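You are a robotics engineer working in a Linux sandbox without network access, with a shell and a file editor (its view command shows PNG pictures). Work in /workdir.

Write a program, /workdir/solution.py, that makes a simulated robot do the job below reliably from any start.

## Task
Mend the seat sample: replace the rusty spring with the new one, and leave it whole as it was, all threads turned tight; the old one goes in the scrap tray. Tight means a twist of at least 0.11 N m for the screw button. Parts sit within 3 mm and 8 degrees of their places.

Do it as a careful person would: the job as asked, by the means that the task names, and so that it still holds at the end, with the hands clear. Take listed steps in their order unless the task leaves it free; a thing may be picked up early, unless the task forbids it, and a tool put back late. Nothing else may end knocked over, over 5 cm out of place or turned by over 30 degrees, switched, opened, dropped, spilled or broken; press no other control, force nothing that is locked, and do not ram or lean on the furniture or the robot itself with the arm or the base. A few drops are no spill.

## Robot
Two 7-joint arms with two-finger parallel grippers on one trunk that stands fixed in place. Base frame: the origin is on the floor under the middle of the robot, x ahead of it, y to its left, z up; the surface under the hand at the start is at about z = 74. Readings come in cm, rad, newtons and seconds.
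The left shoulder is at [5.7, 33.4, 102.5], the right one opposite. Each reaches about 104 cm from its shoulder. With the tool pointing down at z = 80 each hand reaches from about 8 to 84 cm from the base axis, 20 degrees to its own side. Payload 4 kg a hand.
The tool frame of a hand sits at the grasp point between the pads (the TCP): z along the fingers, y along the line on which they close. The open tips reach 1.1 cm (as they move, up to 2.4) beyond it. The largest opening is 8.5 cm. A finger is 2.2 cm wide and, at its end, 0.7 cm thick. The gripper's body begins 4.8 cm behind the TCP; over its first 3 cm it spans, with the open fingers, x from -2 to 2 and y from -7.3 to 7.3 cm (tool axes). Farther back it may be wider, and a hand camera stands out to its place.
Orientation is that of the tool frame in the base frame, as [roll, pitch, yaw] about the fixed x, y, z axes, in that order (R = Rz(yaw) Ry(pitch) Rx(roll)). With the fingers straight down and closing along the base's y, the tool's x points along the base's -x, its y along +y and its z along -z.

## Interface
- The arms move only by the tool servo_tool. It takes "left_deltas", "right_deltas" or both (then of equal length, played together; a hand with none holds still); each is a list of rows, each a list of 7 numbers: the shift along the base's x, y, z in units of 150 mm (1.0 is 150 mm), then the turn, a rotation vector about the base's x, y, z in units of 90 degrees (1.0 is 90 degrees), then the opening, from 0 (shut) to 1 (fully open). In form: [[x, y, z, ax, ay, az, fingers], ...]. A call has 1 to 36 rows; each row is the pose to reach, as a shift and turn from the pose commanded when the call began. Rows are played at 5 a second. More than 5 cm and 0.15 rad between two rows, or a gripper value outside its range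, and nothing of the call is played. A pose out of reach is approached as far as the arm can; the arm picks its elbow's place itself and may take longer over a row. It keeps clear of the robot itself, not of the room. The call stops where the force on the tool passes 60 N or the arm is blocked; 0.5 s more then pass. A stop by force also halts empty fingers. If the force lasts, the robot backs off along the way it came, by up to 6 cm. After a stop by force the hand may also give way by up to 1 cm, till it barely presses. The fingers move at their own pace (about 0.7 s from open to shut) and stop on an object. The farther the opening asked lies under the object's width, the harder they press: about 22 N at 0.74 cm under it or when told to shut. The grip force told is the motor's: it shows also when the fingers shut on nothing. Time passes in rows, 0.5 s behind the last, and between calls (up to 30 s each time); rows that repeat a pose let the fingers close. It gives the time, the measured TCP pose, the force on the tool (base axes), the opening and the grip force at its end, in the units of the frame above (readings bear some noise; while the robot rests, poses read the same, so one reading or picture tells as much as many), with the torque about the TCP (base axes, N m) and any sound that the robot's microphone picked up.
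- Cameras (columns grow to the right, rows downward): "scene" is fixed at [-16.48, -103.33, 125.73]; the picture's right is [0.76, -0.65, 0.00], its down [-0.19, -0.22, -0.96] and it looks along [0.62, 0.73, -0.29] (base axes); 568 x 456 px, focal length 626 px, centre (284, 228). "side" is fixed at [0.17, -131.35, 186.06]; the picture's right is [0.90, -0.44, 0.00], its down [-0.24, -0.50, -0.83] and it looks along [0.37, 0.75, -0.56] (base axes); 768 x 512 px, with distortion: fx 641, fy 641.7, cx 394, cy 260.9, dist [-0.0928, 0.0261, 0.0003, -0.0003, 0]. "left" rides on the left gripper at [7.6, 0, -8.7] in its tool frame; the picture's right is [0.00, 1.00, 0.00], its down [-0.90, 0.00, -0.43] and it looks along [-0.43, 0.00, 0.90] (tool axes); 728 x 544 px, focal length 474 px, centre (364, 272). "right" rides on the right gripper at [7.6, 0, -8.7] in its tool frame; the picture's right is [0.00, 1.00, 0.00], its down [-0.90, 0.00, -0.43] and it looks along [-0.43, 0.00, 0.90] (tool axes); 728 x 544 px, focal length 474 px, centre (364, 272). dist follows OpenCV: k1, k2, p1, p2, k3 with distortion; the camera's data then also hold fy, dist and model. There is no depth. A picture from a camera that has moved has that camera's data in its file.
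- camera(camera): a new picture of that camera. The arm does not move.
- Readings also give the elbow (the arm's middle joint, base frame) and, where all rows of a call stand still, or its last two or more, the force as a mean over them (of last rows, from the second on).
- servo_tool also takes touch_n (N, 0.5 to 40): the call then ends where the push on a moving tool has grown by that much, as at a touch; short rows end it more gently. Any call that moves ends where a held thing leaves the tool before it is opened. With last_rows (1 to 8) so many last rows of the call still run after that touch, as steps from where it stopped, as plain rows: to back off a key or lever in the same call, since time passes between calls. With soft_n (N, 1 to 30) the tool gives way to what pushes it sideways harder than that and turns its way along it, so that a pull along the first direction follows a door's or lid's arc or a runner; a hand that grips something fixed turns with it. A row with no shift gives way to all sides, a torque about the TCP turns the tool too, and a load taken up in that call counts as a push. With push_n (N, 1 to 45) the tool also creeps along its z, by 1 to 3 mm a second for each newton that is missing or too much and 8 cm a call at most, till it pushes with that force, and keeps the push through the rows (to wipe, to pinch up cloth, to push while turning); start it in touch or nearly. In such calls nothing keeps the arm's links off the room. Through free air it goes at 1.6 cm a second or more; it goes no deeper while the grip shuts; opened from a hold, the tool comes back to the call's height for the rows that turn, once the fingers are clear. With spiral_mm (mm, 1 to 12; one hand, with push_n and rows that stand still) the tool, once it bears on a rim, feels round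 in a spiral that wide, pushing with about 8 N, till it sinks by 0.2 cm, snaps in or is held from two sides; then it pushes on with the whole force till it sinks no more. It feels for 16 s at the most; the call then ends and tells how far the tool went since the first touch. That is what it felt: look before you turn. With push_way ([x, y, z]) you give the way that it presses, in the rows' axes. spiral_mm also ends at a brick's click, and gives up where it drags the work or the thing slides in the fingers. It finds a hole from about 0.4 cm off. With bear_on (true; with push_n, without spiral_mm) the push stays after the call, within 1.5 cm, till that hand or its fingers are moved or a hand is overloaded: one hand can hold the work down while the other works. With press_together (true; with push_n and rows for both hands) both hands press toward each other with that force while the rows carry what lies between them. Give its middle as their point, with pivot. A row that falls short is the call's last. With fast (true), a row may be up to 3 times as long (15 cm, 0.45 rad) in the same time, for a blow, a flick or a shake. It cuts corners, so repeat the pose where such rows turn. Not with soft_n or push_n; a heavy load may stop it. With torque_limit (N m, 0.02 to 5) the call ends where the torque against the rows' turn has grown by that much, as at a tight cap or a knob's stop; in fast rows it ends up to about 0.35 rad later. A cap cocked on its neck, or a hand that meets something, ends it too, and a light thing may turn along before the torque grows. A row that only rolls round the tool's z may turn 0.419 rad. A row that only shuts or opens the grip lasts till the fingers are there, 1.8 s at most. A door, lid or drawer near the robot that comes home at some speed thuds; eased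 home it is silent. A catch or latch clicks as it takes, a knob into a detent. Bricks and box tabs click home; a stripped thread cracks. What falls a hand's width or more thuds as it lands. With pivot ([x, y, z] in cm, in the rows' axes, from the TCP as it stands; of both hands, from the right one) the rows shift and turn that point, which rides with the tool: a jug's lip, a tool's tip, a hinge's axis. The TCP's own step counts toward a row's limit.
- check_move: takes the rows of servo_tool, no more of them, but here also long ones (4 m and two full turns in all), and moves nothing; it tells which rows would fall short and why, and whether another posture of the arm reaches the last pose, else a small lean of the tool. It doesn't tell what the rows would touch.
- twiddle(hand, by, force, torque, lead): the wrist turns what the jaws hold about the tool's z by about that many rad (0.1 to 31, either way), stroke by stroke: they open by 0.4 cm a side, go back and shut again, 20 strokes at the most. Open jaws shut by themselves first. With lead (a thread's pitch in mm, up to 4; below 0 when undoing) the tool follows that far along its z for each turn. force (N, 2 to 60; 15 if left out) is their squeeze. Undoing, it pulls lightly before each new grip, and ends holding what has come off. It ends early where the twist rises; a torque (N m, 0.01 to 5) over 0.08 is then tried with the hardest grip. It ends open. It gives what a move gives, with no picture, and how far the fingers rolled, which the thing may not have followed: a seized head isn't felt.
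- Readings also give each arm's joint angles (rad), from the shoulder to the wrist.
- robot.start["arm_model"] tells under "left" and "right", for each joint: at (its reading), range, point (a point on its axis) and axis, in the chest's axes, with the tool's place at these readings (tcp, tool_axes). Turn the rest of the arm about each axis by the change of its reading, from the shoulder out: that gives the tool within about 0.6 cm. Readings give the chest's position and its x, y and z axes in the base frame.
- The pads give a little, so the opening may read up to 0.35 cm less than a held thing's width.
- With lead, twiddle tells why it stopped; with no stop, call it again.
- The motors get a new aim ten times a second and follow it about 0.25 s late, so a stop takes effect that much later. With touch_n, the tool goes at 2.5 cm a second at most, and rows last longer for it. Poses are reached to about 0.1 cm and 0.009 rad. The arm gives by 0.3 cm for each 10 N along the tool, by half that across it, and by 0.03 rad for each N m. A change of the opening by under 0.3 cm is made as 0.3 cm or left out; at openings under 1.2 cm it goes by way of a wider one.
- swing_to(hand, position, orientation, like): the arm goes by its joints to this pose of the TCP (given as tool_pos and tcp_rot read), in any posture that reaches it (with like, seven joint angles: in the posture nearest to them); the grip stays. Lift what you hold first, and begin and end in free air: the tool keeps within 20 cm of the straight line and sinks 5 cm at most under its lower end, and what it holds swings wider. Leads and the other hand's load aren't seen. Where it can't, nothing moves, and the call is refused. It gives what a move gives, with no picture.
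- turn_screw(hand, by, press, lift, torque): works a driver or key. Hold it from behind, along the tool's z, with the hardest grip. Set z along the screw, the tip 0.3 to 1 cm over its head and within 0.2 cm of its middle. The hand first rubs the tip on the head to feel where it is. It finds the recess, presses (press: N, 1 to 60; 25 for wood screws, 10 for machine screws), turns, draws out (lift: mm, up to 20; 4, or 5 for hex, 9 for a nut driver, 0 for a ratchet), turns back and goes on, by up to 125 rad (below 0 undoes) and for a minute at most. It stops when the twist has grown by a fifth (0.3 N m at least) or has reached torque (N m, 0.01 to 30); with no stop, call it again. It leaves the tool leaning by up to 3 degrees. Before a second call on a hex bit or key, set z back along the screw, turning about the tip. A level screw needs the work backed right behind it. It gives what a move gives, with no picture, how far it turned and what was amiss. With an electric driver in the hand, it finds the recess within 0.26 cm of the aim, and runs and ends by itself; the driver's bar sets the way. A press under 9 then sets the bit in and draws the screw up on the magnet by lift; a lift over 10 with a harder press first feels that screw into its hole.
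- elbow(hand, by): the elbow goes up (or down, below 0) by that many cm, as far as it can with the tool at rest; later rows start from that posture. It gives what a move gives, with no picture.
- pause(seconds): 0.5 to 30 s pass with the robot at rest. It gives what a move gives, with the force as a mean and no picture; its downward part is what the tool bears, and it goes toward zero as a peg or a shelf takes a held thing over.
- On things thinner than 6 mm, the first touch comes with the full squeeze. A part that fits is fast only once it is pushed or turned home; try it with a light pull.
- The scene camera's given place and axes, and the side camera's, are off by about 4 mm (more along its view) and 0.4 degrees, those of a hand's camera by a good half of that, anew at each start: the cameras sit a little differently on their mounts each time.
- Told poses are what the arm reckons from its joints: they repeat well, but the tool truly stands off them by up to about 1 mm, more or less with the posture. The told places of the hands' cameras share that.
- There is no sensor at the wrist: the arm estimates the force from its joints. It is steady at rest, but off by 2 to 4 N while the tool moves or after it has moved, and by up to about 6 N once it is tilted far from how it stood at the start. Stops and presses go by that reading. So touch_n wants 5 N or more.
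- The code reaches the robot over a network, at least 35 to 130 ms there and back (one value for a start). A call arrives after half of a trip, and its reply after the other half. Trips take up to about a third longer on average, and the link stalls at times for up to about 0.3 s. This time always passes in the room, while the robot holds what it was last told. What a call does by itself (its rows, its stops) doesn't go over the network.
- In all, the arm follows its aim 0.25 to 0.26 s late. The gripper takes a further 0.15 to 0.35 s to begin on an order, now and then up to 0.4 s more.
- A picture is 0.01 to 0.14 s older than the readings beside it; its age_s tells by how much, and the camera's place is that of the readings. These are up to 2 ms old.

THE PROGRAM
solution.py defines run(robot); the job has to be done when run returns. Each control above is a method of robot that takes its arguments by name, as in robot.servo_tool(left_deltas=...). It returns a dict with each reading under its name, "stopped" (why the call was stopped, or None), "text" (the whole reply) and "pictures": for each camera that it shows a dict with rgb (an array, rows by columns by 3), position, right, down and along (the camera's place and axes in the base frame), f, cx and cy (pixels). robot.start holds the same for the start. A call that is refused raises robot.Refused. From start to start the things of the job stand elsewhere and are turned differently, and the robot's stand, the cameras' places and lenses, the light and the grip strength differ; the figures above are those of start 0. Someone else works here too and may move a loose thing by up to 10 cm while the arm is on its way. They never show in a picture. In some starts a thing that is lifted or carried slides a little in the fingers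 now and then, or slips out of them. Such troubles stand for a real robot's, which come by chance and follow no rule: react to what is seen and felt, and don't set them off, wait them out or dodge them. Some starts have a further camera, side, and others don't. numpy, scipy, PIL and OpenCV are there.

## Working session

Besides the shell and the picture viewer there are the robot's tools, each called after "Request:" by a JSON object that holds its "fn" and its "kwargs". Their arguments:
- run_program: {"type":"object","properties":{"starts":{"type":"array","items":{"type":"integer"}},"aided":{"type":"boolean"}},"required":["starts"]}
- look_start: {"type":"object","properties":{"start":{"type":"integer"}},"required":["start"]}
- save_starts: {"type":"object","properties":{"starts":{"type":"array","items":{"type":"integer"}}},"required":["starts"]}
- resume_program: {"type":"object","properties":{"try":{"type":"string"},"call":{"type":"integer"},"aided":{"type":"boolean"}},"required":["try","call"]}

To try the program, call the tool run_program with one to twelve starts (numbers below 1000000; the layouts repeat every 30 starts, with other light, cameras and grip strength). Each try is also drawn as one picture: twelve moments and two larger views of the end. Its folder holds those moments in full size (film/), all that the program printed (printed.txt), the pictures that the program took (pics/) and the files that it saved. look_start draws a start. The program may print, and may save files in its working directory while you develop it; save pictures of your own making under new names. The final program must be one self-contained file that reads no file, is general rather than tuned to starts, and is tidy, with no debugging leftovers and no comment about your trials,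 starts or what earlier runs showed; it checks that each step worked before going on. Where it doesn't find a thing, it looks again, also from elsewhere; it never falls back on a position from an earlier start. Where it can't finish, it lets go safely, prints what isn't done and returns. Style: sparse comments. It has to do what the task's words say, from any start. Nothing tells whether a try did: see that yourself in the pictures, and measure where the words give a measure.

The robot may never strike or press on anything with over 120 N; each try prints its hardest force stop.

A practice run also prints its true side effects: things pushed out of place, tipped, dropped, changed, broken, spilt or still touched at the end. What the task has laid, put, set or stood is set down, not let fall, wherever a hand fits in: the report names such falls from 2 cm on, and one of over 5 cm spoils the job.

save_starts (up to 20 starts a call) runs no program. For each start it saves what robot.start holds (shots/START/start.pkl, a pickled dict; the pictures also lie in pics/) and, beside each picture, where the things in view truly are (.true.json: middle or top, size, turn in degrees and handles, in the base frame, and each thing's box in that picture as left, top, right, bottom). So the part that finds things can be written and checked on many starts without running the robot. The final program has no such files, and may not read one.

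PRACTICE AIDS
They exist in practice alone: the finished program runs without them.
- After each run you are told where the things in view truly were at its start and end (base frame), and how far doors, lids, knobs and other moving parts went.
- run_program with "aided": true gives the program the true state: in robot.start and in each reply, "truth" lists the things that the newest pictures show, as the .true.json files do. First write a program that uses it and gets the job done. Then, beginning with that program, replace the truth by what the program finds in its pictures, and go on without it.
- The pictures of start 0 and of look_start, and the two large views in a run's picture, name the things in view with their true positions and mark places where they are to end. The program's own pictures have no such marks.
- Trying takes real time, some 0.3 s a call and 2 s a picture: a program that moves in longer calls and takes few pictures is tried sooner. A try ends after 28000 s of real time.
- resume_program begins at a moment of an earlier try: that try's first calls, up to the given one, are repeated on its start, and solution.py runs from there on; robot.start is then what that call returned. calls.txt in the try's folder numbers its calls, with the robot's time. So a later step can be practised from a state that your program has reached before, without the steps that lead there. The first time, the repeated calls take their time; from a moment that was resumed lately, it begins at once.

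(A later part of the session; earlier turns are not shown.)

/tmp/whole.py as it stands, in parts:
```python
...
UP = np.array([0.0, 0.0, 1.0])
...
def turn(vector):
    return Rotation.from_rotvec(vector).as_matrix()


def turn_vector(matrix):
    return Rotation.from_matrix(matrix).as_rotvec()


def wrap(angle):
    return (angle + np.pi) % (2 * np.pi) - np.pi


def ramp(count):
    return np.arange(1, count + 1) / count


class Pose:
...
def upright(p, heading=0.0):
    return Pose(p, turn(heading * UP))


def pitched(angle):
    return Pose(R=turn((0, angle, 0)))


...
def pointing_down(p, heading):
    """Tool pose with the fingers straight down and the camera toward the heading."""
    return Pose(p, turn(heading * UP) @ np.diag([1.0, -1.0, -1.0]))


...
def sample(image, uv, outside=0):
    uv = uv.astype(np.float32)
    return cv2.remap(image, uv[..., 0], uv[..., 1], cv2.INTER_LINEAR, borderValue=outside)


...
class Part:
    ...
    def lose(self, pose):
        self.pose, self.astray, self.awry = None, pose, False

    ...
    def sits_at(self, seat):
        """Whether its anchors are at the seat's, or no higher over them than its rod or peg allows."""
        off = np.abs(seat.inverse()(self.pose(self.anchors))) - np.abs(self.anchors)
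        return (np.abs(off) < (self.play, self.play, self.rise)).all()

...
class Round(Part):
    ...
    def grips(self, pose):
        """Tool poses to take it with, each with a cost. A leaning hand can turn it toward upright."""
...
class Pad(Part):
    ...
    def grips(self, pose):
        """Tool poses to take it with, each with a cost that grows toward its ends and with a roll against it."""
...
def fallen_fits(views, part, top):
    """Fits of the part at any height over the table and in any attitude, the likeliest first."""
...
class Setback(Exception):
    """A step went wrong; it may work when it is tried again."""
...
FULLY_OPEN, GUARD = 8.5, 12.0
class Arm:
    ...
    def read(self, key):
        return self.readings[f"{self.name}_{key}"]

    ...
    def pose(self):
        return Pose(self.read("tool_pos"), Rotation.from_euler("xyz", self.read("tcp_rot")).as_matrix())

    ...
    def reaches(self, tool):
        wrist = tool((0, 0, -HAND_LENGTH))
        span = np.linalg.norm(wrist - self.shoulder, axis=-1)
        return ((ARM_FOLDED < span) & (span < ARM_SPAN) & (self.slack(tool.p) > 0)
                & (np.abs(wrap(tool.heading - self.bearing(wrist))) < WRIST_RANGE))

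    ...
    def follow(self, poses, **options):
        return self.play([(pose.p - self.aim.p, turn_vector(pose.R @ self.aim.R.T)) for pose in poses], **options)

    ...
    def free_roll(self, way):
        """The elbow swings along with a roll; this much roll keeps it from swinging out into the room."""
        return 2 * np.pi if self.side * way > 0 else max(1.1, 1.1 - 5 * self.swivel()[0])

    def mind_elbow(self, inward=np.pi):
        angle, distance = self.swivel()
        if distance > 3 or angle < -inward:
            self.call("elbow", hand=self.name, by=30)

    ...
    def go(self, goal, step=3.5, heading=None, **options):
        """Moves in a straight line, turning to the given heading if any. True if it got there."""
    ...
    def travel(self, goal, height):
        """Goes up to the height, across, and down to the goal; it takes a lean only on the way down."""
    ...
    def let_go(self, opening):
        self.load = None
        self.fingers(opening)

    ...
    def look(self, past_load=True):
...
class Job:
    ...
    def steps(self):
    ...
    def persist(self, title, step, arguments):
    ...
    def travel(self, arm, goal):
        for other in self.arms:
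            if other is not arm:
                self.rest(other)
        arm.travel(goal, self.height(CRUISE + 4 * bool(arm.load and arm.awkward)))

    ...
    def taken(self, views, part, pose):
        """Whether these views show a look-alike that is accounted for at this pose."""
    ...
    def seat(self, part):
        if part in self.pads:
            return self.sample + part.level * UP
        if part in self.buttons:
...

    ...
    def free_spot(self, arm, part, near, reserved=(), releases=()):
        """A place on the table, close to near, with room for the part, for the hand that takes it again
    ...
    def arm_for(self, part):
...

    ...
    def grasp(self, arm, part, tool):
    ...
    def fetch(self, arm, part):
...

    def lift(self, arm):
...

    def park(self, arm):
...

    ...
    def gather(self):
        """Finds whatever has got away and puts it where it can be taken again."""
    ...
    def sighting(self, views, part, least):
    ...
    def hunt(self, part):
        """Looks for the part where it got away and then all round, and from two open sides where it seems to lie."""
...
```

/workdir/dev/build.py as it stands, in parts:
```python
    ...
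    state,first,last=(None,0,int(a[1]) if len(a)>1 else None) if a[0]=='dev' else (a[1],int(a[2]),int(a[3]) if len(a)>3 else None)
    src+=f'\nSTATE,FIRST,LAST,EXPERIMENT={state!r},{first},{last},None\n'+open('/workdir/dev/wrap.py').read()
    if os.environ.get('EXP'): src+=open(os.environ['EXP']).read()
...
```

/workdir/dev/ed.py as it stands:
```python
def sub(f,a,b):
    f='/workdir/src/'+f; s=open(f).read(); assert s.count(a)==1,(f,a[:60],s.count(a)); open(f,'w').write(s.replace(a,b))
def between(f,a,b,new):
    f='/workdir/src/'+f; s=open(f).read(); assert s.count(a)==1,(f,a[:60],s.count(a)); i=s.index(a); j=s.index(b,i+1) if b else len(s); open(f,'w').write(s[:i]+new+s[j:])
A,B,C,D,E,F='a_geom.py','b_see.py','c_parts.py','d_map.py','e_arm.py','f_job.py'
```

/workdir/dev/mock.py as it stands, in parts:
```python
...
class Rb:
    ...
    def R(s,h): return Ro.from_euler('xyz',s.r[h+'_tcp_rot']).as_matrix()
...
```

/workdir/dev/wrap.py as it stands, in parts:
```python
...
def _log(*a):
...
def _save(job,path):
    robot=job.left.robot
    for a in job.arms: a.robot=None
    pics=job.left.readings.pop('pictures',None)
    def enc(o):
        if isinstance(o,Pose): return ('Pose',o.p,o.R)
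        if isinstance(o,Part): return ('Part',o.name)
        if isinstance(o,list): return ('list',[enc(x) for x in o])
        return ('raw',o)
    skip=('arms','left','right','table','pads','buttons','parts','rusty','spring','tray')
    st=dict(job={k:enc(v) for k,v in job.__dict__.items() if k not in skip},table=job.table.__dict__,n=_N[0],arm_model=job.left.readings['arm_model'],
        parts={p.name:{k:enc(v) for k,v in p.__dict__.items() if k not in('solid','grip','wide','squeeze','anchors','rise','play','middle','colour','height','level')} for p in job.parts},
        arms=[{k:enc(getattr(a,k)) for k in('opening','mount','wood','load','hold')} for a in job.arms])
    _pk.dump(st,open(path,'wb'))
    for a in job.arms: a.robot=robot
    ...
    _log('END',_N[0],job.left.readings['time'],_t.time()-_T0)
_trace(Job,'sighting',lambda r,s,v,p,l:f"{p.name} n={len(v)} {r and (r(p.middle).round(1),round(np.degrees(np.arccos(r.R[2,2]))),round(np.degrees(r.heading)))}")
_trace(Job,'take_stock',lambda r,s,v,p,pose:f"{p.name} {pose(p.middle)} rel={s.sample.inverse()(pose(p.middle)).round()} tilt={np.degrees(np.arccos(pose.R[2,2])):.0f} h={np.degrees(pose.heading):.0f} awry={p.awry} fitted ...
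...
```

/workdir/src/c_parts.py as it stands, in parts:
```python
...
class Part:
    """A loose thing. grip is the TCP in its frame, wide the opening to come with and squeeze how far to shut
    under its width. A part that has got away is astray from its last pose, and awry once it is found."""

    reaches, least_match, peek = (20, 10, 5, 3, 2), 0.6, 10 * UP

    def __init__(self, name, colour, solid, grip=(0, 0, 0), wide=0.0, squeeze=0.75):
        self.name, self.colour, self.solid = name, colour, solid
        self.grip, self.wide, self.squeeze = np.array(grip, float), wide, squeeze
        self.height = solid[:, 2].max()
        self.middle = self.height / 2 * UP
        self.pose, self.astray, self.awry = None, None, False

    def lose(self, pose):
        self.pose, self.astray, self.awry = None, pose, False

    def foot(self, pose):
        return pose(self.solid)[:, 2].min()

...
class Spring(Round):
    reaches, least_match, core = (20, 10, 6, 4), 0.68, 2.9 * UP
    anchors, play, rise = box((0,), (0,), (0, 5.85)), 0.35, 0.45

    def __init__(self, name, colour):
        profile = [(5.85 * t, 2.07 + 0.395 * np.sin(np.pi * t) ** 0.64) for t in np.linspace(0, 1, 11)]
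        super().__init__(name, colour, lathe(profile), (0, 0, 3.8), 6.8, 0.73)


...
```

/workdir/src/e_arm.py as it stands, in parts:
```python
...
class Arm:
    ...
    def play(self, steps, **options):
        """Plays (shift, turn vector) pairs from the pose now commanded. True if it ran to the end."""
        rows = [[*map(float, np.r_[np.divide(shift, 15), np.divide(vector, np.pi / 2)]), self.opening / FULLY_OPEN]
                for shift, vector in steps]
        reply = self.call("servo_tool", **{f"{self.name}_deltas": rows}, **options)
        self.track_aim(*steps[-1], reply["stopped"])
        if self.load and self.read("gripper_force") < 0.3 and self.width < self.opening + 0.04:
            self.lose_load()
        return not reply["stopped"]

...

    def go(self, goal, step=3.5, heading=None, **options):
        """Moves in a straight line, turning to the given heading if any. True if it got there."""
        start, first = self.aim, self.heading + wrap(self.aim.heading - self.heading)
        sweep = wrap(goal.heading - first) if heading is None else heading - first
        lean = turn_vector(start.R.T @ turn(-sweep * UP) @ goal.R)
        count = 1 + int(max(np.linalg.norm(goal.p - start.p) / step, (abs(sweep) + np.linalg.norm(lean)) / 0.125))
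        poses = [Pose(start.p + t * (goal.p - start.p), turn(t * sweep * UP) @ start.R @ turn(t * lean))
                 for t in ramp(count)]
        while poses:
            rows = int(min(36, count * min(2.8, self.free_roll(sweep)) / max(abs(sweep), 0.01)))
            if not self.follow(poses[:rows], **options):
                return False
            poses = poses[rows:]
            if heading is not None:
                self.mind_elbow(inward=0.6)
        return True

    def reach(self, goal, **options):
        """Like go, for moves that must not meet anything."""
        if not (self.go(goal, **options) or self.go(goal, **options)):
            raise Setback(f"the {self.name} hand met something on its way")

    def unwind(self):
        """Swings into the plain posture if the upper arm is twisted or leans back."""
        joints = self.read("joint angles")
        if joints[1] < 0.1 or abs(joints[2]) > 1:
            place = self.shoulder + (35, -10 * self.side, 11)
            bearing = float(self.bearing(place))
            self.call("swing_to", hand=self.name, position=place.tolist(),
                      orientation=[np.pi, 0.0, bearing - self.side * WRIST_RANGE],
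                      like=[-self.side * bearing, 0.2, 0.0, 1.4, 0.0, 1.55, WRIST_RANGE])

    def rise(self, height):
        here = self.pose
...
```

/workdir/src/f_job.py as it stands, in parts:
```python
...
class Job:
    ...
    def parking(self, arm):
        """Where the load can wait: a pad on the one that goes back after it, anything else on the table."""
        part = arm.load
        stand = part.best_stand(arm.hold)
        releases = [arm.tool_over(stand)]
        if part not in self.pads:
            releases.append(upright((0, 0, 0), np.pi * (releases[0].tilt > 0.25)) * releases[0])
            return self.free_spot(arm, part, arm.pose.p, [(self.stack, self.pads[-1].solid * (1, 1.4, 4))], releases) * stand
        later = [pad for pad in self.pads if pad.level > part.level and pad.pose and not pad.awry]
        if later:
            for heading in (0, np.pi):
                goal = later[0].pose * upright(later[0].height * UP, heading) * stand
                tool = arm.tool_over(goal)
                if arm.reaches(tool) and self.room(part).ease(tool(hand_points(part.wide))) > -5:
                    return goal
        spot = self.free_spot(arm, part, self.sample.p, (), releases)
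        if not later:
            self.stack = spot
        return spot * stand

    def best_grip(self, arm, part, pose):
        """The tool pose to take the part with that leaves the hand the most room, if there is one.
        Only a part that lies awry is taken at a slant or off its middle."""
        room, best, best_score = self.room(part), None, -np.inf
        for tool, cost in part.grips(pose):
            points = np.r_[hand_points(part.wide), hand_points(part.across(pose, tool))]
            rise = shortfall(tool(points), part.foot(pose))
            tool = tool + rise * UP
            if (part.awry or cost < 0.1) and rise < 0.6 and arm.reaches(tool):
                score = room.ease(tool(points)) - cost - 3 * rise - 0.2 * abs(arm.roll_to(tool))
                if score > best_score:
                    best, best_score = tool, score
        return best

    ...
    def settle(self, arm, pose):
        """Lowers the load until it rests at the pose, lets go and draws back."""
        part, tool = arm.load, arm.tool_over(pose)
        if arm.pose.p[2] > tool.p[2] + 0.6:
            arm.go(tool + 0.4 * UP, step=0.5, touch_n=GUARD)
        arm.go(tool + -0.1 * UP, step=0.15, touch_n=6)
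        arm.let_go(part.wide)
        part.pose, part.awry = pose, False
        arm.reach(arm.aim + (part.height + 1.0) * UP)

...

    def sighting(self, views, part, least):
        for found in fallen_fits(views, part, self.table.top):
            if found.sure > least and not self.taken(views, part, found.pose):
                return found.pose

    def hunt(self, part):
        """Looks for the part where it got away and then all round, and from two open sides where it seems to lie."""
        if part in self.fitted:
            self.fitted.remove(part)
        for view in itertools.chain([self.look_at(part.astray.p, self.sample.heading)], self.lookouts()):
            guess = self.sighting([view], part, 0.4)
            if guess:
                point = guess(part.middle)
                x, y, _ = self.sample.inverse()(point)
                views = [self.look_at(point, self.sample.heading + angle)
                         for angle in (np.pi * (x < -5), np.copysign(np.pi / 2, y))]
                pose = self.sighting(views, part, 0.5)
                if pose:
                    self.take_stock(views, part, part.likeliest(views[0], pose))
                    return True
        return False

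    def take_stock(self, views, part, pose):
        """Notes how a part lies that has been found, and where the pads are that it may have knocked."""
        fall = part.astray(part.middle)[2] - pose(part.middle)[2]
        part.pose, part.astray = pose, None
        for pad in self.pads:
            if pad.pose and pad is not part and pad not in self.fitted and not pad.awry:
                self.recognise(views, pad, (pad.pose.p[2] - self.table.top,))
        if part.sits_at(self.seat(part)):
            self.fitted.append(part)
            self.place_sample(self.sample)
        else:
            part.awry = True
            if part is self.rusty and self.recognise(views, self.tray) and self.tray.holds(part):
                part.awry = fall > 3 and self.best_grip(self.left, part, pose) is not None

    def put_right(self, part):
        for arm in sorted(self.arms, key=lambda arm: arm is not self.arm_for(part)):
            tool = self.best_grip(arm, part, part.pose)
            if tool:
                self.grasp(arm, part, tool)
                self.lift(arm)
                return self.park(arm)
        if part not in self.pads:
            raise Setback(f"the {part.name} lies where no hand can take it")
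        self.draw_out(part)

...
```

View /tmp/m.png

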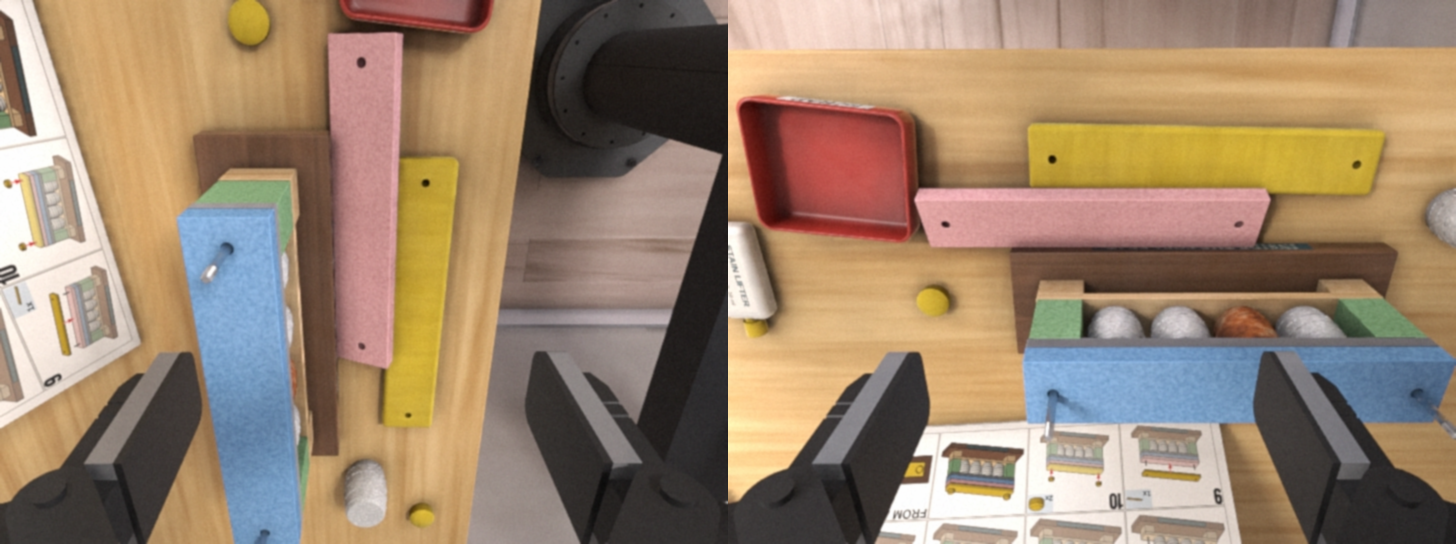

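```bash
cd /workdir && cat > /tmp/e.py <<'E'
exec(open('/workdir/dev/ed.py').read())
sub(E,"self.width < self.opening + 0.04","self.width < self.opening + 0.12")
between(E,"    def go(self, goal","    def unwind",'''    def go(self, goal, step=3.5, heading=None, **options):
        """Moves in a straight line, turning to the given heading if any. True if it got there."""
        for _ in range(10):
            start, first = self.aim, self.heading + wrap(self.aim.heading - self.heading)
            sweep = wrap(goal.heading - first) if heading is None else heading - first
            lean = turn_vector(start.R.T @ turn(-sweep * UP) @ goal.R)
            count = 1 + int(max(np.linalg.norm(goal.p - start.p) / step, (abs(sweep) + np.linalg.norm(lean)) / 0.125))
            rows = int(min(36, count * min(2.8, self.free_roll(sweep)) / max(abs(sweep), 0.001)))
            if not self.follow([Pose(start.p + t * (goal.p - start.p), turn(t * sweep * UP) @ start.R @ turn(t * lean))
                                for t in ramp(count)[:rows]], **options):
                break
            if heading is not None:
                self.mind_elbow(inward=0.6)
            if rows >= count:
                return True
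        return False

    def insist(self, goal, **options):
        """Like go, but goes on after a stop while that brings it nearer, as the sense of touch can err."""
        for attempt in range(5):
            gap = np.linalg.norm(goal.p - self.pose.p)
            if self.go(goal, **options):
                return True
            if attempt and np.linalg.norm(goal.p - self.pose.p) > gap - 0.4:
                break
        return False

    def reach(self, goal, **options):
        """For moves that must not meet anything."""
        if not self.insist(goal, **options):
            raise Setback(f"the {self.name} hand met something on its way")

''')
sub(F,"            arm.go(tool + 0.4 * UP, step=0.5, touch_n=GUARD)","            arm.insist(tool + 0.4 * UP, step=0.5, touch_n=GUARD)")
# sightings
sub(C,"    reaches, least_match, peek = (20, 10, 5, 3, 2), 0.6, 10 * UP\n","    reaches, least_match, least_fallen, peek = (20, 10, 5, 3, 2), 0.6, 0.5, 10 * UP\n")
sub(C,"    reaches, least_match, core = (20, 10, 6, 4), 0.68, 2.9 * UP","    reaches, least_match, least_fallen, core = (20, 10, 6, 4), 0.68, 0.62, 2.9 * UP")
between(F,"    def sighting(","    def hunt(",'''    def sighting(self, views, part, sure, seen):
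        for found in fallen_fits(views, part, self.table.top):
            if found.sure > sure and found.seen > seen and not self.taken(views, part, found.pose):
                return found.pose

''')
sub(F,"guess = self.sighting([view], part, 0.4)","guess = self.sighting([view], part, 0.4, 0.4)")
sub(F,"pose = self.sighting(views, part, 0.5)","pose = self.sighting(views, part, part.least_fallen, 0.4 if part in self.pads else 0.85)")
# parking of lying parts
sub(F,'''            releases.append(upright((0, 0, 0), np.pi * (releases[0].tilt > 0.25)) * releases[0])
            return self.free_spot(arm, part, arm.pose.p, [(self.stack, self.pads[-1].solid * (1, 1.4, 4))], releases) * stand
''','''            next_grip, _ = min(part.grips(stand), key=lambda grip: grip[1])
            reserved = [(self.stack, self.pads[-1].solid * (1, 1.4, 4))]
            return self.free_spot(arm, part, arm.pose.p, reserved, releases + [next_grip]) * stand
''')
# varied grips
sub(C,"        self.pose, self.astray, self.awry = None, None, False\n\n    def lose","        self.pose, self.astray, self.awry = None, None, False\n        self.failed_grips = []\n\n    def lose")
sub(C,"    def foot(self, pose):",'''    def has_balked(self, arm, tool):
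        return any(user is arm and np.linalg.norm(tool.p - other.p) < 2
                   and np.linalg.norm(turn_vector(tool.R @ other.R.T)) < 0.25 for user, other in self.failed_grips)

    def foot(self, pose):''')
sub(F,"and rise < 0.6 and arm.reaches(tool):","and rise < 0.6 and arm.reaches(tool) and not part.has_balked(arm, tool):")
sub(F,'''                self.grasp(arm, part, tool)
                self.lift(arm)
                return self.park(arm)
        if part not in self.pads:''','''                part.failed_grips.append((arm, tool))
                self.grasp(arm, part, tool)
                self.lift(arm)
                part.failed_grips.clear()
                return self.park(arm)
        part.failed_grips.clear()
        if part not in self.pads:''')
s=open('/workdir/dev/wrap.py').read()
s=s.replace("lambda r,s,v,p,l:f\"{p.name} n=","lambda r,s,v,p,*l:f\"{p.name} n=").replace("'height','level')","'height','level','failed_grips')")
open('/workdir/dev/wrap.py','w').write(s)
E
python3 /tmp/e.py && cat dev/mock.py | head -70; cat /tmp/f2.py | head -60
```

```text
"""dry run of solution.py against a crude mock: catches python errors and refused rows only"""
import pickle,sys,os,numpy as np,shutil
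from scipy.spatial.transform import Rotation as Ro
S=int(sys.argv[1]) if len(sys.argv)>1 else 0; chaos=float(sys.argv[2]) if len(sys.argv)>2 else 0
rng=np.random.default_rng(int(sys.argv[3]) if len(sys.argv)>3 else 0)
shutil.rmtree('/tmp/mock',ignore_errors=True); os.makedirs('/tmp/mock'); os.chdir('/tmp/mock')
G={'__name__':'sol'}; import types; m=types.ModuleType('sol'); sys.modules['sol']=m; G=m.__dict__
exec(compile(open('/workdir/solution.py').read(),'/workdir/solution.py','exec'),G)
class Rb:
    class Refused(Exception): pass
    def __init__(s):
        s.start=pickle.load(open(f'/workdir/shots/{S}/start.pkl','rb')); s.r={k:v for k,v in s.start.items() if k not in('pictures','arm_model')}; s.moved=0; s.turns=0; s.n=0
    def R(s,h): return Ro.from_euler('xyz',s.r[h+'_tcp_rot']).as_matrix()
    def reply(s,stop=None): s.n+=1; return dict(s.r,stopped=stop,text='')
    def servo_tool(s,left_deltas=None,right_deltas=None,**o):
        h='left' if left_deltas else 'right'; D=np.array(left_deltas or right_deltas); assert len(D)<=36,len(D)
        d=np.diff(np.r_[np.zeros((1,7)),D],axis=0); assert np.linalg.norm(d[:,:3],axis=1).max()*15<=5 and 0<=D[:,6].min() and D[:,6].max()<=1
        a=np.linalg.norm(d[:,3:6],axis=1).max()*np.pi/2; assert a<=.15 or (a<=.419 and abs(d[:,3:5]).max()<1e-3),a
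        job=JOB[0]; arm=getattr(job,h); p=np.array(s.r[h+'_tool_pos']); sh=D[-1,:3]*15; stop=None; roll=D[-1,5]*np.pi/2
        part=arm.load
        if part and 'button' in part.name and abs(p[2]-95.6)<.8 and abs(abs(p[1]-job.sample.p[1])-12.8)<1:
            if abs(roll)>.1: part.mock=getattr(part,'mock',0)+roll/6.283
            if getattr(part,'mock',0)<-.1 and 'torque_limit' in o: stop='torque'; part.mock=-.1
            if getattr(part,'mock',0)<6 and abs(sh[2])>.2 and abs(sh[2])<.35 and len(D)==1: sh=sh*0
        if o.get('touch_n') and not part and p[2]+sh[2]<74+G['finger_reach'](D[-1,6]*8.5): sh[2]=74+G['finger_reach'](0)-p[2]; stop='touch'
        if o.get('touch_n') and rng.random()<chaos: sh*=.5; stop='touch'
        b0=arm.bearing(p); s.r[h+'_tool_pos']=list(p+sh); s.r[h+'_tcp_rot']=list(Ro.from_matrix(Ro.from_rotvec(D[-1,3:6]*np.pi/2).as_matrix()@s.R(h)).as_euler('xyz'))
        q=list(s.r[h+'_joint angles']); q[6]+=-arm.side*(roll-(arm.bearing(p+sh)-b0)); s.r[h+'_joint angles']=q
        s.r[h+'_gripper_width']=D[-1,6]*8.5+(.6 if part and rng.random()>chaos/10 else 0); s.r['time']+=.2*len(D)+.6; s.r[h+'_gripper_force']=10*(s.r[h+'_gripper_width']>D[-1,6]*8.5+.1)
        if arm.slack(p+sh)<-.3: print('mock: beyond reach',h,(p+sh).round(1))
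        return s.reply(stop)
    def swing_to(s,hand,position,orientation,like): s.r[hand+'_tool_pos']=position; s.r[hand+'_tcp_rot']=orientation; s.r[hand+'_joint angles']=like; s.start[hand+'_swung']=1; return s.reply()
    def elbow(s,hand,by): return s.reply()
    def pause(s,**k): return s.reply()
    def twiddle(s,hand,**k): s.r[hand+'_gripper_width']=4.6; return dict(s.reply('twist'),text='stopped: the twist at the wrist rose to the torque asked for')
    def camera(s,camera):
        p=dict(s.start['pictures'][camera]); R0=Ro.from_euler('xyz',s.start[camera+'_tcp_rot']).as_matrix(); R=s.R(camera)@R0.T
        p['position']=R@(np.array(p['position'])-s.start[camera+'_tool_pos'])+s.r[camera+'_tool_pos']
        for k in('right','down','along'): p[k]=R@np.array(p[k])
        return dict(s.reply(),pictures={camera:p})
rb=Rb(); JOB=[None]; init=G['Job'].__init__
def ini(self,robot): init(self,robot); JOB[0]=self
G['Job'].__init__=ini
fit=G['fit']; at_start=lambda v:any(np.allclose(v.tool.p,rb.start[h+'_tool_pos'],atol=.05) for h in('left','right'))
def ff(views,start,*a,**k):
    r=fit(views,start,*a,**k)
    if all(map(at_start,views)): return r
    m=.95 if rng.random()>chaos else .2; return G['Fit'](start,m,m,1.0)
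G['fit']=ff
carve=G['Table'].carve; G['Table'].carve=lambda s,v: carve(s,v) if at_start(v) else None
def fr(self): self.slot=2.7; self.place_sample(self.sample)
G['Job'].find_rusty=fr
G['run'](rb); print('mock done',rb.n,round(rb.r['time']))
exec(open('/workdir/dev/off.py').read())
import time
from multiprocessing import Pool
D=pickle.load(open('/tmp/drops.pkl','rb'))
def setup(k):
    d=D[k]; job=newjob(0); part=[p for p in job.parts if p.name==d['name']][0]
    job.table.top=74.0
    l=[l for n,st,l in logged(d['run'],r'^\s+inspect') if n<d['pics'][0]][-1]
    job.place_sample(posed(l)); job.slot=2.7
    l=[l for n,st,l in logged(d['run'],r'fit_resting scrap tray')][-1]; job.tray.pose=posed(l)
    order=job.buttons+job.pads[::-1]+[job.rusty,job.spring]
    for p in order[:order.index(part)+1]:
        if p in job.fitted: job.fitted.remove(p); p.pose=None
    job.place_sample(job.sample)
    ns=sorted(int(os.path.basename(f)[1:-4]) for f in glob.glob(f"/workdir/runs/{d['run']}/v*.pkl"))
    for n in ns[:6]+d['pics']: job.table.carve(runview(d['run'],n))
    job.table.forget(job.sample(BOARD)); job.table.forget(job.tray.pose(job.tray.solid))
    part.lose(upright(d['p']-part.grip,np.pi/2))
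    return d,job,part,[runview(d['run'],n) for n in d['pics']]
def one(k):
    d,job,part,views=setup(k); t0=time.time()
    g=job.sighting(views[:1],part,0.4); t1=time.time()-t0
    pose=job.sighting(views[:2],part,0.5)
    if not pose: return f'{k} {part.name} nothing; guess {g and g(part.middle)}'
    pose=part.likeliest(views[0],pose); c=pose(part.middle); t=min(d['truth'],key=lambda t:np.linalg.norm(t['centre']-c))
    job.take_stock([],part,pose) if 0 else None
    part.pose=pose; on=part.sits_at(job.seat(part)); part.awry=True; t2=time.time()
    tool=job.best_grip(job.left,part,pose) or job.best_grip(job.right,part,pose)
    gr='NOGRIP' if tool is None else f"grip {(pose.inverse()*tool).p.round(1)} lean {tool.tilt:.2f} h {tool.heading:.1f}"
    return f"{k:2d} {part.name[:6]:6s} g={'None' if g is None else np.linalg.norm(g(part.middle)-c).round(1)} err={np.abs(c-t['centre']).max():.1f} tilt={np.degrees(np.arccos(pose.R[2,2])):.0f}/{t['tilt']:.0f} rel={job.sample.inverse()(c).round().astype(int)} on={int(on)} {gr} {t1:.0f}s {t2-t0-t1:.0f}s {time.time()-t2:.1f}s"
if __name__=='__main__':
    cv2.setNumThreads(1)
    with Pool(2) as P:
        for l in P.imap(one,eval(sys.argv[1])): print(l,flush=True)
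```

```bash
cd /workdir && cat > dev/x6.py <<'E'

# own tumbles of the round parts
import random as _r
def _tumble(job,part):
    arm=job.arm_for(part); job.fetch(arm,part)
    spot=job.free_spot(arm,job.spring,job.sample.p+(_r.uniform(-12,5),_r.uniform(-10,25),0))
    job.travel(arm,spot*pointing_down((0,0,_r.uniform(9,14)),0.0))
    a=_r.choice([-1,1])*_r.uniform(.7,1.0); tool=arm.aim*pitched(a)
    if not arm.reaches(tool) or tool((0,0,-31))[1]>job.sample.p[1]+28: tool=arm.aim*pitched(-a)
    home=arm.aim; arm.go(tool); p=arm.pose*arm.hold; arm.let_go(part.wide+1); part.lose(p); arm.go(home+6*UP)
    _log('PRINT DROP',part.name,p.p)
    for k in range(4):
        try: job.gather(); _log('PRINT GATHERED',part.name,part.pose.p); break
        except (Setback,job.left.robot.Refused) as e: _log('PRINT gather:',e)
    else: return False
    _TRUTH.clear(); arm.look(); return True
def EXPERIMENT(job):
    _r.seed(round(job.left.readings['left_tool_pos'][0]*100)+SEED); steps=job.steps()
    job.persist(*steps[0])
    for k in range(2):
        if not _tumble(job,job.spring): return
    job.persist(*steps[2])
    for k in range(3):
        if not _tumble(job,job.buttons[1]): return
SEED=0
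E
python3 dev/build.py dev && (python3 dev/mock.py 1 | tail -3; python3 dev/mock.py 3 0.05 1 | tail -5); EXP=dev/x6.py python3 dev/build.py dev && timeout 300 python3 dev/mock.py 1 | tail -5;  grep PRINT /tmp/mock/log.txt | head
```

```text
1870 lines
mock done 1205 1104
Trying to put back the felt pad: the felt pad is not between the fingers
Trying to put back the soft foam pad: the soft foam pad is not where it was
Trying to put back the soft foam pad: the soft foam pad is not in the hand
Trying to screw on the left button: the left button is not in the hand
mock done 1773 1536
1895 lines
    off = np.abs(seat.inverse()(self.pose(self.anchors))) - np.abs(self.anchors)
                 ^^^^^^^^^^^^
AttributeError: 'NoneType' object has no attribute 'inverse'

mock done 42 53
PRINT DROP new spring [51.   36.78 85.14]
    try: job.gather(); _log('PRINT GATHERED',part.name,part.pose.p); break
```

```bash
cd /workdir && cat > /tmp/e.py <<'E'
exec(open('/workdir/dev/ed.py').read())
sub(F,"        if part.sits_at(self.seat(part)):","        if self.seat(part) and part.sits_at(self.seat(part)):")
E
python3 /tmp/e.py; EXP=dev/x6.py python3 dev/build.py dev && timeout 300 python3 dev/mock.py 1 | tail -5;  grep PRINT /tmp/mock/log.txt | head
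```

```text
1895 lines
mock done 395 481
PRINT DROP new spring [51.   36.78 85.14]
PRINT GATHERED new spring [46. 39. 74.]
PRINT DROP new spring [48.59 35.39 84.68]
PRINT GATHERED new spring [46. 39. 74.]
PRINT DROP left button [46.9   7.44 81.39]
PRINT GATHERED left button [45. 29. 74.]
PRINT DROP left button [47.    6.77 84.21]
PRINT GATHERED left button [45. 29. 74.]
PRINT DROP left button [47.   -3.22 84.19]
PRINT GATHERED left button [49. 29. 74.]
```

Request:
{"fn": "run_program", "kwargs": {"starts": [1,3,7,12,19,26], "aided": true}}

```text
start 1: the program ran to its end; ended at 142 s after 70 calls; force stops 0; side effects: none; picture: runs/029_start1/film.png
truly, at the start (base frame, cm): frame block middle [60.5, 21.3, 77.9], turned -90.0 degrees; frame block middle [60.5, -4.3, 77.9], turned -90.0 degrees; seat slat middle [60.5, 8.5, 80.1], turned -90.0 degrees; spring middle [60.5, 16.6, 83.2], turned -90.0 degrees; spring middle [43.2, 28.2, 77.0], turned -172.0 degrees; spring middle [60.5, 5.8, 83.2], turned -90.0 degrees; spring middle [60.5, 0.4, 83.2], turned -90.0 degrees; edge foam block middle [60.5, 21.3, 83.2], turned -90.0 degrees; edge foam block middle [60.5, -4.3, 83.2], turned -90.0 degrees; felt pad middle [60.5, 8.5, 86.8], turned -90.0 degrees; firm foam pad middle [60.5, 8.5, 88.3], turned -90.0 degrees; soft foam pad middle [60.5, 8.5, 90.0], turned -90.0 degrees; cover pad middle [60.5, 8.5, 91.7], turned -90.0 degrees; screw button middle [60.5, 21.3, 93.4], turned -90.0 degrees; screw button middle [60.5, -4.3, 93.4], turned -90.0 degrees; rusty spring middle [60.5, 11.2, 83.2], turned -90.0 degrees
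truly, at the end (base frame, cm): frame block middle [60.5, 21.3, 77.9], turned -90.0 degrees; frame block middle [60.5, -4.3, 77.9], turned -90.0 degrees; seat slat middle [60.5, 8.5, 80.1], turned -90.0 degrees; spring middle [60.5, 16.6, 83.2], turned -90.0 degrees; spring middle [53.4, 28.5, 76.5], turned 160.0 degrees; spring middle [60.5, 5.8, 83.2], turned -90.0 degrees; spring middle [60.5, 0.4, 83.2], turned -90.0 degrees; edge foam block middle [60.5, 21.3, 83.2], turned -90.0 degrees; edge foam block middle [60.5, -4.3, 83.2], turned -90.0 degrees; felt pad middle [60.5, 8.5, 86.8], turned -90.0 degrees; firm foam pad middle [60.5, 8.5, 88.3], turned -90.0 degrees; soft foam pad middle [60.5, 8.5, 90.0], turned -90.0 degrees; cover pad middle [60.5, 8.5, 91.7], turned -90.0 degrees; screw button middle [60.5, 21.3, 93.4], turned -90.0 degrees; screw button middle [60.5, -4.3, 93.4], turned -90.0 degrees; rusty spring middle [60.5, 11.2, 83.2], turned -90.0 degrees

start 3: the program ran to its end; ended at 112 s after 68 calls; force stops 0; side effects: seat spring is still touched; picture: runs/029_start3/film.png
truly, at the start (base frame, cm): frame block middle [60.5, 21.3, 77.9], turned -90.0 degrees; frame block middle [60.5, -4.3, 77.9], turned -90.0 degrees; seat slat middle [60.5, 8.5, 80.1], turned -90.0 degrees; spring middle [60.5, 16.6, 83.2], turned -90.0 degrees; spring middle [48.9, 10.2, 77.0], turned -30.0 degrees; spring middle [60.5, 5.8, 83.2], turned -90.0 degrees; spring middle [60.5, 0.4, 83.2], turned -90.0 degrees; edge foam block middle [60.5, 21.3, 83.2], turned -90.0 degrees; edge foam block middle [60.5, -4.3, 83.2], turned -90.0 degrees; felt pad middle [60.5, 8.5, 86.8], turned -90.0 degrees; firm foam pad middle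 [60.5, 8.5, 88.3], turned -90.0 degrees; soft foam pad middle [60.5, 8.5, 90.0], turned -90.0 degrees; cover pad middle [60.5, 8.5, 91.7], turned -90.0 degrees; screw button middle [60.5, 21.3, 93.4], turned -90.0 degrees; screw button middle [60.5, -4.3, 93.4], turned -90.0 degrees; rusty spring middle [60.5, 11.2, 83.2], turned -90.0 degrees
truly, at the end (base frame, cm): frame block middle [60.5, 21.3, 77.9], turned -90.0 degrees; frame block middle [60.5, -4.3, 77.9], turned -90.0 degrees; seat slat middle [60.5, 8.5, 80.1], turned -90.0 degrees; spring middle [60.5, 16.6, 83.2], turned -90.0 degrees; spring middle [47.0, 11.5, 80.2], turned -64.0 degrees; spring middle [60.5, 5.8, 83.2], turned -90.0 degrees; spring middle [60.5, 0.4, 83.2], turned -90.0 degrees; edge foam block middle [60.5, 21.3, 83.2], turned -90.0 degrees; edge foam block middle [60.5, -4.3, 83.2], turned -90.0 degrees; felt pad middle [60.5, 8.5, 86.8], turned -90.0 degrees; firm foam pad middle [60.5, 8.5, 88.3], turned -90.0 degrees; soft foam pad middle [60.5, 8.5, 90.0], turned -90.0 degrees; cover pad middle [60.5, 8.5, 91.7], turned -90.0 degrees; screw button middle [60.5, 21.3, 93.4], turned -90.0 degrees; screw button middle [60.5, -4.3, 93.4], turned -90.0 degrees; rusty spring middle [60.5, 11.2, 83.2], turned -90.0 degrees

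start 7: the program ran to its end; ended at 144 s after 77 calls; force stops 0; side effects: none; picture: runs/029_start7/film.png
truly, at the start (base frame, cm): frame block middle [55.5, 31.3, 77.9], turned -90.0 degrees; frame block middle [55.5, 5.7, 77.9], turned -90.0 degrees; seat slat middle [55.5, 18.5, 80.1], turned -90.0 degrees; spring middle [55.5, 26.6, 83.2], turned -90.0 degrees; spring middle [57.6, 46.0, 77.0], turned 149.0 degrees; spring middle [55.5, 15.8, 83.2], turned -90.0 degrees; spring middle [55.5, 10.4, 83.2], turned -90.0 degrees; edge foam block middle [55.5, 31.3, 83.2], turned -90.0 degrees; edge foam block middle [55.5, 5.7, 83.2], turned -90.0 degrees; felt pad middle [55.5, 18.5, 86.8], turned -90.0 degrees; firm foam pad middle [55.5, 18.5, 88.3], turned -90.0 degrees; soft foam pad middle [55.5, 18.5, 90.0], turned -90.0 degrees; cover pad middle [55.5, 18.5, 91.7], turned -90.0 degrees; screw button middle [55.5, 31.3, 93.4], turned -90.0 degrees; screw button middle [55.5, 5.7, 93.4], turned -90.0 degrees; rusty spring middle [55.5, 21.2, 83.2], turned -90.0 degrees
truly, at the end (base frame, cm): frame block middle [55.5, 31.3, 77.9], turned -90.0 degrees; frame block middle [55.5, 5.7, 77.9], turned -90.0 degrees; seat slat middle [55.5, 18.5, 80.1], turned -90.0 degrees; spring middle [55.5, 26.6, 83.2], turned -90.0 degrees; spring middle [47.5, 11.1, 76.5], turned -7.0 degrees; spring middle [55.5, 15.8, 83.2], turned -90.0 degrees; spring middle [55.5, 10.4, 83.2], turned -90.0 degrees; edge foam block middle [55.5, 31.3, 83.2], turned -90.0 degrees; edge foam block middle [55.5, 5.7, 83.2], turned -90.0 degrees; felt pad middle [55.5, 18.5, 86.8], turned -90.0 degrees; firm foam pad middle [55.5, 18.5, 88.3],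 turned -90.0 degrees; soft foam pad middle [55.5, 18.5, 90.0], turned -90.0 degrees; cover pad middle [55.5, 18.5, 91.7], turned -90.0 degrees; screw button middle [55.5, 31.3, 93.4], turned -90.0 degrees; screw button middle [55.5, 5.7, 93.4], turned -90.0 degrees; rusty spring middle [55.5, 21.2, 83.2], turned -90.0 degrees

start 12: the program ran to its end; ended at 789 s after 428 calls; force stops 0; side effects: none; picture: runs/029_start12/film.png
truly, at the start (base frame, cm): frame block middle [60.5, 21.3, 77.9], turned -90.0 degrees; frame block middle [60.5, -4.3, 77.9], turned -90.0 degrees; seat slat middle [60.5, 8.5, 80.1], turned -90.0 degrees; spring middle [60.5, 16.6, 83.2], turned -90.0 degrees; spring middle [45.8, 27.3, 77.0], turned 168.0 degrees; spring middle [60.5, 5.8, 83.2], turned -90.0 degrees; spring middle [60.5, 0.4, 83.2], turned -90.0 degrees; edge foam block middle [60.5, 21.3, 83.2], turned -90.0 degrees; edge foam block middle [60.5, -4.3, 83.2], turned -90.0 degrees; felt pad middle [60.5, 8.5, 86.8], turned -90.0 degrees; firm foam pad middle [60.5, 8.5, 88.3], turned -90.0 degrees; soft foam pad middle [60.5, 8.5, 90.0], turned -90.0 degrees; cover pad middle [60.5, 8.5, 91.7], turned -90.0 degrees; screw button middle [60.5, 21.3, 93.4], turned -90.0 degrees; screw button middle [60.5, -4.3, 93.4], turned -90.0 degrees; rusty spring middle [60.5, 11.2, 83.2], turned -90.0 degrees
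truly, at the end (base frame, cm): frame block middle [60.5, 21.3, 77.9], turned -90.0 degrees; frame block middle [60.5, -4.3, 77.9], turned -90.0 degrees; seat slat middle [60.5, 8.5, 80.1], turned -90.0 degrees; spring middle [60.5, 16.6, 83.2], turned -90.0 degrees; spring middle [46.0, 15.0, 77.0], turned -130.0 degrees; spring middle [60.5, 5.8, 83.2], turned -90.0 degrees; spring middle [60.5, 0.4, 83.2], turned -90.0 degrees; edge foam block middle [60.5, 21.3, 83.2], turned -90.0 degrees; edge foam block middle [60.5, -4.3, 83.2], turned -90.0 degrees; felt pad middle [60.5, 8.5, 86.8], turned -90.0 degrees; firm foam pad middle [60.5, 8.5, 88.3], turned -90.0 degrees; soft foam pad middle [60.5, 8.5, 90.0], turned -90.0 degrees; cover pad middle [60.5, 8.5, 91.7], turned -90.0 degrees; screw button middle [45.0, -4.2, 74.9], turned 168.0 degrees; screw button middle [60.5, -4.3, 93.4], turned -90.0 degrees; rusty spring middle [60.5, 11.2, 83.2], turned -90.0 degrees

start 19: the program ran to its end; ended at 1009 s after 527 calls; force stops 0; side effects: none; picture: runs/029_start19/film.png
truly, at the start (base frame, cm): frame block middle [60.5, 21.3, 77.9], turned -90.0 degrees; frame block middle [60.5, -4.3, 77.9], turned -90.0 degrees; seat slat middle [60.5, 8.5, 80.1], turned -90.0 degrees; spring middle [60.5, 16.6, 83.2], turned -90.0 degrees; spring middle [43.6, 19.3, 77.0], turned 129.0 degrees; spring middle [60.5, 5.8, 83.2], turned -90.0 degrees; spring middle [60.5, 0.4, 83.2], turned -90.0 degrees; edge foam block middle [60.5, 21.3, 83.2], turned -90.0 degrees; edge foam block middle [60.5, -4.3, 83.2], turned -90.0 degrees; felt pad middle [60.5, 8.5, 86.8], turned -90.0 degrees; firm foam pad middle [60.5, 8.5, 88.3],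 turned -90.0 degrees; soft foam pad middle [60.5, 8.5, 90.0], turned -90.0 degrees; cover pad middle [60.5, 8.5, 91.7], turned -90.0 degrees; screw button middle [60.5, 21.3, 93.4], turned -90.0 degrees; screw button middle [60.5, -4.3, 93.4], turned -90.0 degrees; rusty spring middle [60.5, 11.2, 83.2], turned -90.0 degrees
truly, at the end (base frame, cm): frame block middle [60.5, 21.3, 77.9], turned -90.0 degrees; frame block middle [60.5, -4.3, 77.9], turned -90.0 degrees; seat slat middle [60.5, 8.5, 80.1], turned -90.0 degrees; spring middle [60.5, 16.6, 83.2], turned -90.0 degrees; spring middle [46.0, -4.0, 77.0], turned 91.0 degrees; spring middle [60.5, 5.8, 83.2], turned -90.0 degrees; spring middle [60.5, 0.4, 83.2], turned -90.0 degrees; edge foam block middle [60.5, 21.3, 83.2], turned -90.0 degrees; edge foam block middle [60.5, -4.3, 83.2], turned -90.0 degrees; felt pad middle [60.5, 8.5, 86.8], turned -90.0 degrees; firm foam pad middle [60.5, 8.5, 88.3], turned -90.0 degrees; soft foam pad middle [60.5, 8.5, 90.0], turned -90.0 degrees; cover pad middle [60.5, 8.5, 91.7], turned -90.0 degrees; screw button middle [44.9, 22.9, 74.9], turned 178.0 degrees; screw button middle [60.5, -4.3, 93.4], turned -90.0 degrees; rusty spring middle [60.5, 11.2, 83.2], turned -90.0 degrees

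start 26: the program ran to its end; ended at 993 s after 540 calls; force stops 0; side effects: pressed on wallx+ with the arm or base; picture: runs/029_start26/film.png
truly, at the start (base frame, cm): frame block middle [60.5, 21.3, 77.9], turned -90.0 degrees; frame block middle [60.5, -4.3, 77.9], turned -90.0 degrees; seat slat middle [60.5, 8.5, 80.1], turned -90.0 degrees; spring middle [60.5, 16.6, 83.2], turned -90.0 degrees; spring middle [45.5, 11.9, 77.0], turned 99.0 degrees; spring middle [60.5, 5.8, 83.2], turned -90.0 degrees; spring middle [60.5, 0.4, 83.2], turned -90.0 degrees; edge foam block middle [60.5, 21.3, 83.2], turned -90.0 degrees; edge foam block middle [60.5, -4.3, 83.2], turned -90.0 degrees; felt pad middle [60.5, 8.5, 86.8], turned -90.0 degrees; firm foam pad middle [60.5, 8.5, 88.3], turned -90.0 degrees; soft foam pad middle [60.5, 8.5, 90.0], turned -90.0 degrees; cover pad middle [60.5, 8.5, 91.7], turned -90.0 degrees; screw button middle [60.5, 21.3, 93.4], turned -90.0 degrees; screw button middle [60.5, -4.3, 93.4], turned -90.0 degrees; rusty spring middle [60.5, 11.2, 83.2], turned -90.0 degrees
truly, at the end (base frame, cm): frame block middle [60.5, 21.3, 77.9], turned -90.0 degrees; frame block middle [60.5, -4.3, 77.9], turned -90.0 degrees; seat slat middle [60.5, 8.5, 80.1], turned -90.0 degrees; spring middle [60.5, 16.6, 83.2], turned -90.0 degrees; spring middle [46.0, 2.0, 77.0], turned 35.0 degrees; spring middle [60.5, 5.8, 83.2], turned -90.0 degrees; spring middle [60.5, 0.4, 83.2], turned -90.0 degrees; edge foam block middle [60.5, 21.3, 83.2], turned -90.0 degrees; edge foam block middle [60.5, -4.3, 83.2], turned -90.0 degrees; felt pad middle [60.5, 8.5, 86.8], turned -90.0 degrees; firm foam pad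 middle [60.5, 8.5, 88.3], turned -90.0 degrees; soft foam pad middle [60.5, 8.5, 90.0], turned -90.0 degrees; cover pad middle [60.5, 8.5, 91.7], turned -90.0 degrees; screw button middle [45.0, 19.0, 74.9], turned 38.0 degrees; screw button middle [60.5, -4.3, 93.4], turned -90.0 degrees; rusty spring middle [60.5, 11.2, 83.2], turned -90.0 degrees
```

```bash
cd /workdir; for s in 1 3 7; do echo "== $s"; tail -n 14 runs/029_start$s/log.txt | cut -c1-200; done
```

```text
== 1
#64 pic left
     sighting new spring n=1 (array([53.5, 28.4, 76.3]), 86, -20)
#65[133|118] l n=1 d=[-1.13 -2.82  0.  ] a=[0. 0. 0.] o=8.5  -> [ 53.4   34.44 106.93] h=1.57 q7=-1.28 el=26 F=[-1.0, -0.4, 0.0] Tz=0.0 w=8.53 gf=0.1 
#66 pic left
#67[138|122] l n=22 d=[-3.56 -3.56  0.01] a=[ 0.    0.   -2.73] o=8.5  -> [ 49.87  30.85 107.02] h=-1.16 q7=1.15 el=32 F=[-0.1, -1.7, -0.2] Tz=0.03 w=8.53 gf=0.1 
#68[141|123] l n=10 d=[-1.62 -1.62 -0.01] a=[ 0.   -0.   -1.24] o=8.5  -> [ 48.28  29.27 107.  ] h=-2.40 q7=2.30 el=33 F=[-1.9, -0.9, 0.1] Tz=-0.17 w=8.53 gf=0.0 
#69[142|125] l n=5 d=[-0.81 -0.81 -0.01] a=[-0.    0.   -0.62] o=8.5  -> [ 47.47  28.4  106.97] h=-3.02 q7=2.87 el=34 F=[-0.2, -0.2, -0.8] Tz=0.06 w=8.53 gf=0.0 
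#70 pic left
     sighting new spring n=2 (array([53.5, 28.5, 76.2]), 92, -23)
     take_stock new spring [53.47 28.49 76.21] rel=[20.  7.  2.] tilt=88 h=-23 awry=True fitted=False
     best_grip new spring left None
     best_grip new spring right None
PRINT gather: the new spring lies where no hand can take it
END 70 142.2 127.72656226158142
== 3
#64[104|90] l n=1 d=[-0.07 -0.22 -1.2 ] a=[-0.08  0.    0.01] o=4.2  -> [46.95 11.6  81.3 ] h=-1.62 q7=2.08 el=46 F=[-1.1, -9.4, 7.8] Tz=-0.13 w=4.91 gf=23.3 STOP
     ~ the left upper arm leant on something, up to 67 N | stopped in row 1 (left hand): the arm was blocked; the commanded pose is now the measured one
PRINT gather: the left hand met something on its way
     free_spot new spring [47.   12.   73.94] h=-90.00 tilt=0.00 rel=[-13.46   3.5    0.  ]
     parking new spring [47.   12.3  74.15] h=-90.00 tilt=5.85 awkward=True
#65[108|92] l n=7 d=[ 0.    0.   22.14] a=[ 0.7  -0.01 -0.01] o=4.2  -> [ 46.95  12.04 103.24] h=-1.62 q7=1.09 el=28 F=[-1.4, -0.5, -0.6] Tz=-0.08 w=4.91 gf=23.2 
     ~ the left upper arm leant on something, up to 56 N
#66[108|93] l n=1 d=[0.05 0.58 0.2 ] a=[-0.   -0.    0.05] o=4.2  -> [ 47.01  12.62 103.45] h=-1.57 q7=1.05 el=28 F=[-0.7, -0.6, -0.7] Tz=-0.16 w=4.91 gf=23.3 
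#67[111|95] l n=7 d=[ -0.    -0.   -23.75] a=[-0.75  0.    0.  ] o=4.2  -> [46.77 12.78 80.47] h=-1.58 q7=2.10 el=45 F=[-2.3, 1.3, -2.7] Tz=-0.01 w=4.91 gf=22.6 STOP
     ~ the left upper arm leant on something, up to 55 N | stopped in row 7 (left hand): the arm was blocked (upper arm on something outside); the commanded pose is now the measured one
#68[112|96] l n=1 d=[ 0.23 -0.16 -0.78] a=[-0.07  0.    0.  ] o=4.2  -> [46.94 11.94 80.93] h=-1.62 q7=2.13 el=46 F=[-1.3, -0.4, 0.5] Tz=-0.03 w=4.91 gf=23.2 STOP
     ~ the left upper arm leant on something, up to 65 N | stopped in row 1 (left hand): the arm was blocked (upper arm on something outside); the commanded pose is now the measured one
PRINT gather: the left hand met something on its way
END 68 111.8 95.90809917449951
== 7
#71 pic left
     sighting new spring n=1 (array([47.4, 10.9, 76.2]), 84, -7)
#72[139|121] l n=21 d=[ -0.35 -12.19   0.  ] a=[ 0.    0.   -2.54] o=8.5  -> [ 47.4    7.81 106.97] h=-0.97 q7=0.48 el=23 F=[-0.2, 0.7, 0.0] Tz=-0.17 w=8.52 gf=0.0 
#73[140|122] l n=5 d=[-0.08 -2.91 -0.01] a=[-0.  -0.  -0.6] o=8.5  -> [ 47.36   4.94 106.96] h=-1.58 q7=1.00 el=22 F=[0.8, 1.7, -1.5] Tz=-0.04 w=8.52 gf=0.1 
#74 pic left
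#75[143|124] l n=9 d=[-4.14  4.16 -0.  ] a=[-0.    0.   -1.09] o=8.5  -> [ 43.21   9.1  106.99] h=-2.66 q7=2.04 el=28 F=[1.1, -1.3, -2.1] Tz=-0.09 w=8.52 gf=0.1 
#76[144|125] l n=4 d=[-1.85  1.84 -0.01] a=[ 0.    0.   -0.48] o=8.5  -> [ 41.31  10.94 106.94] h=-3.15 q7=2.52 el=30 F=[0.2, -1.6, 0.4] Tz=0.01 w=8.52 gf=0.0 
#77 pic left
     sighting new spring n=2 (array([47.4, 11.1, 76.4]), 88, -7)
     take_stock new spring [47.39 11.1  76.38] rel=[-7.  8.  2.] tilt=88 h=-7 awry=True fitted=False
     best_grip new spring left None
     best_grip new spring right None
PRINT gather: the new spring lies where no hand can take it
END 77 144.3 128.3217203617096
```

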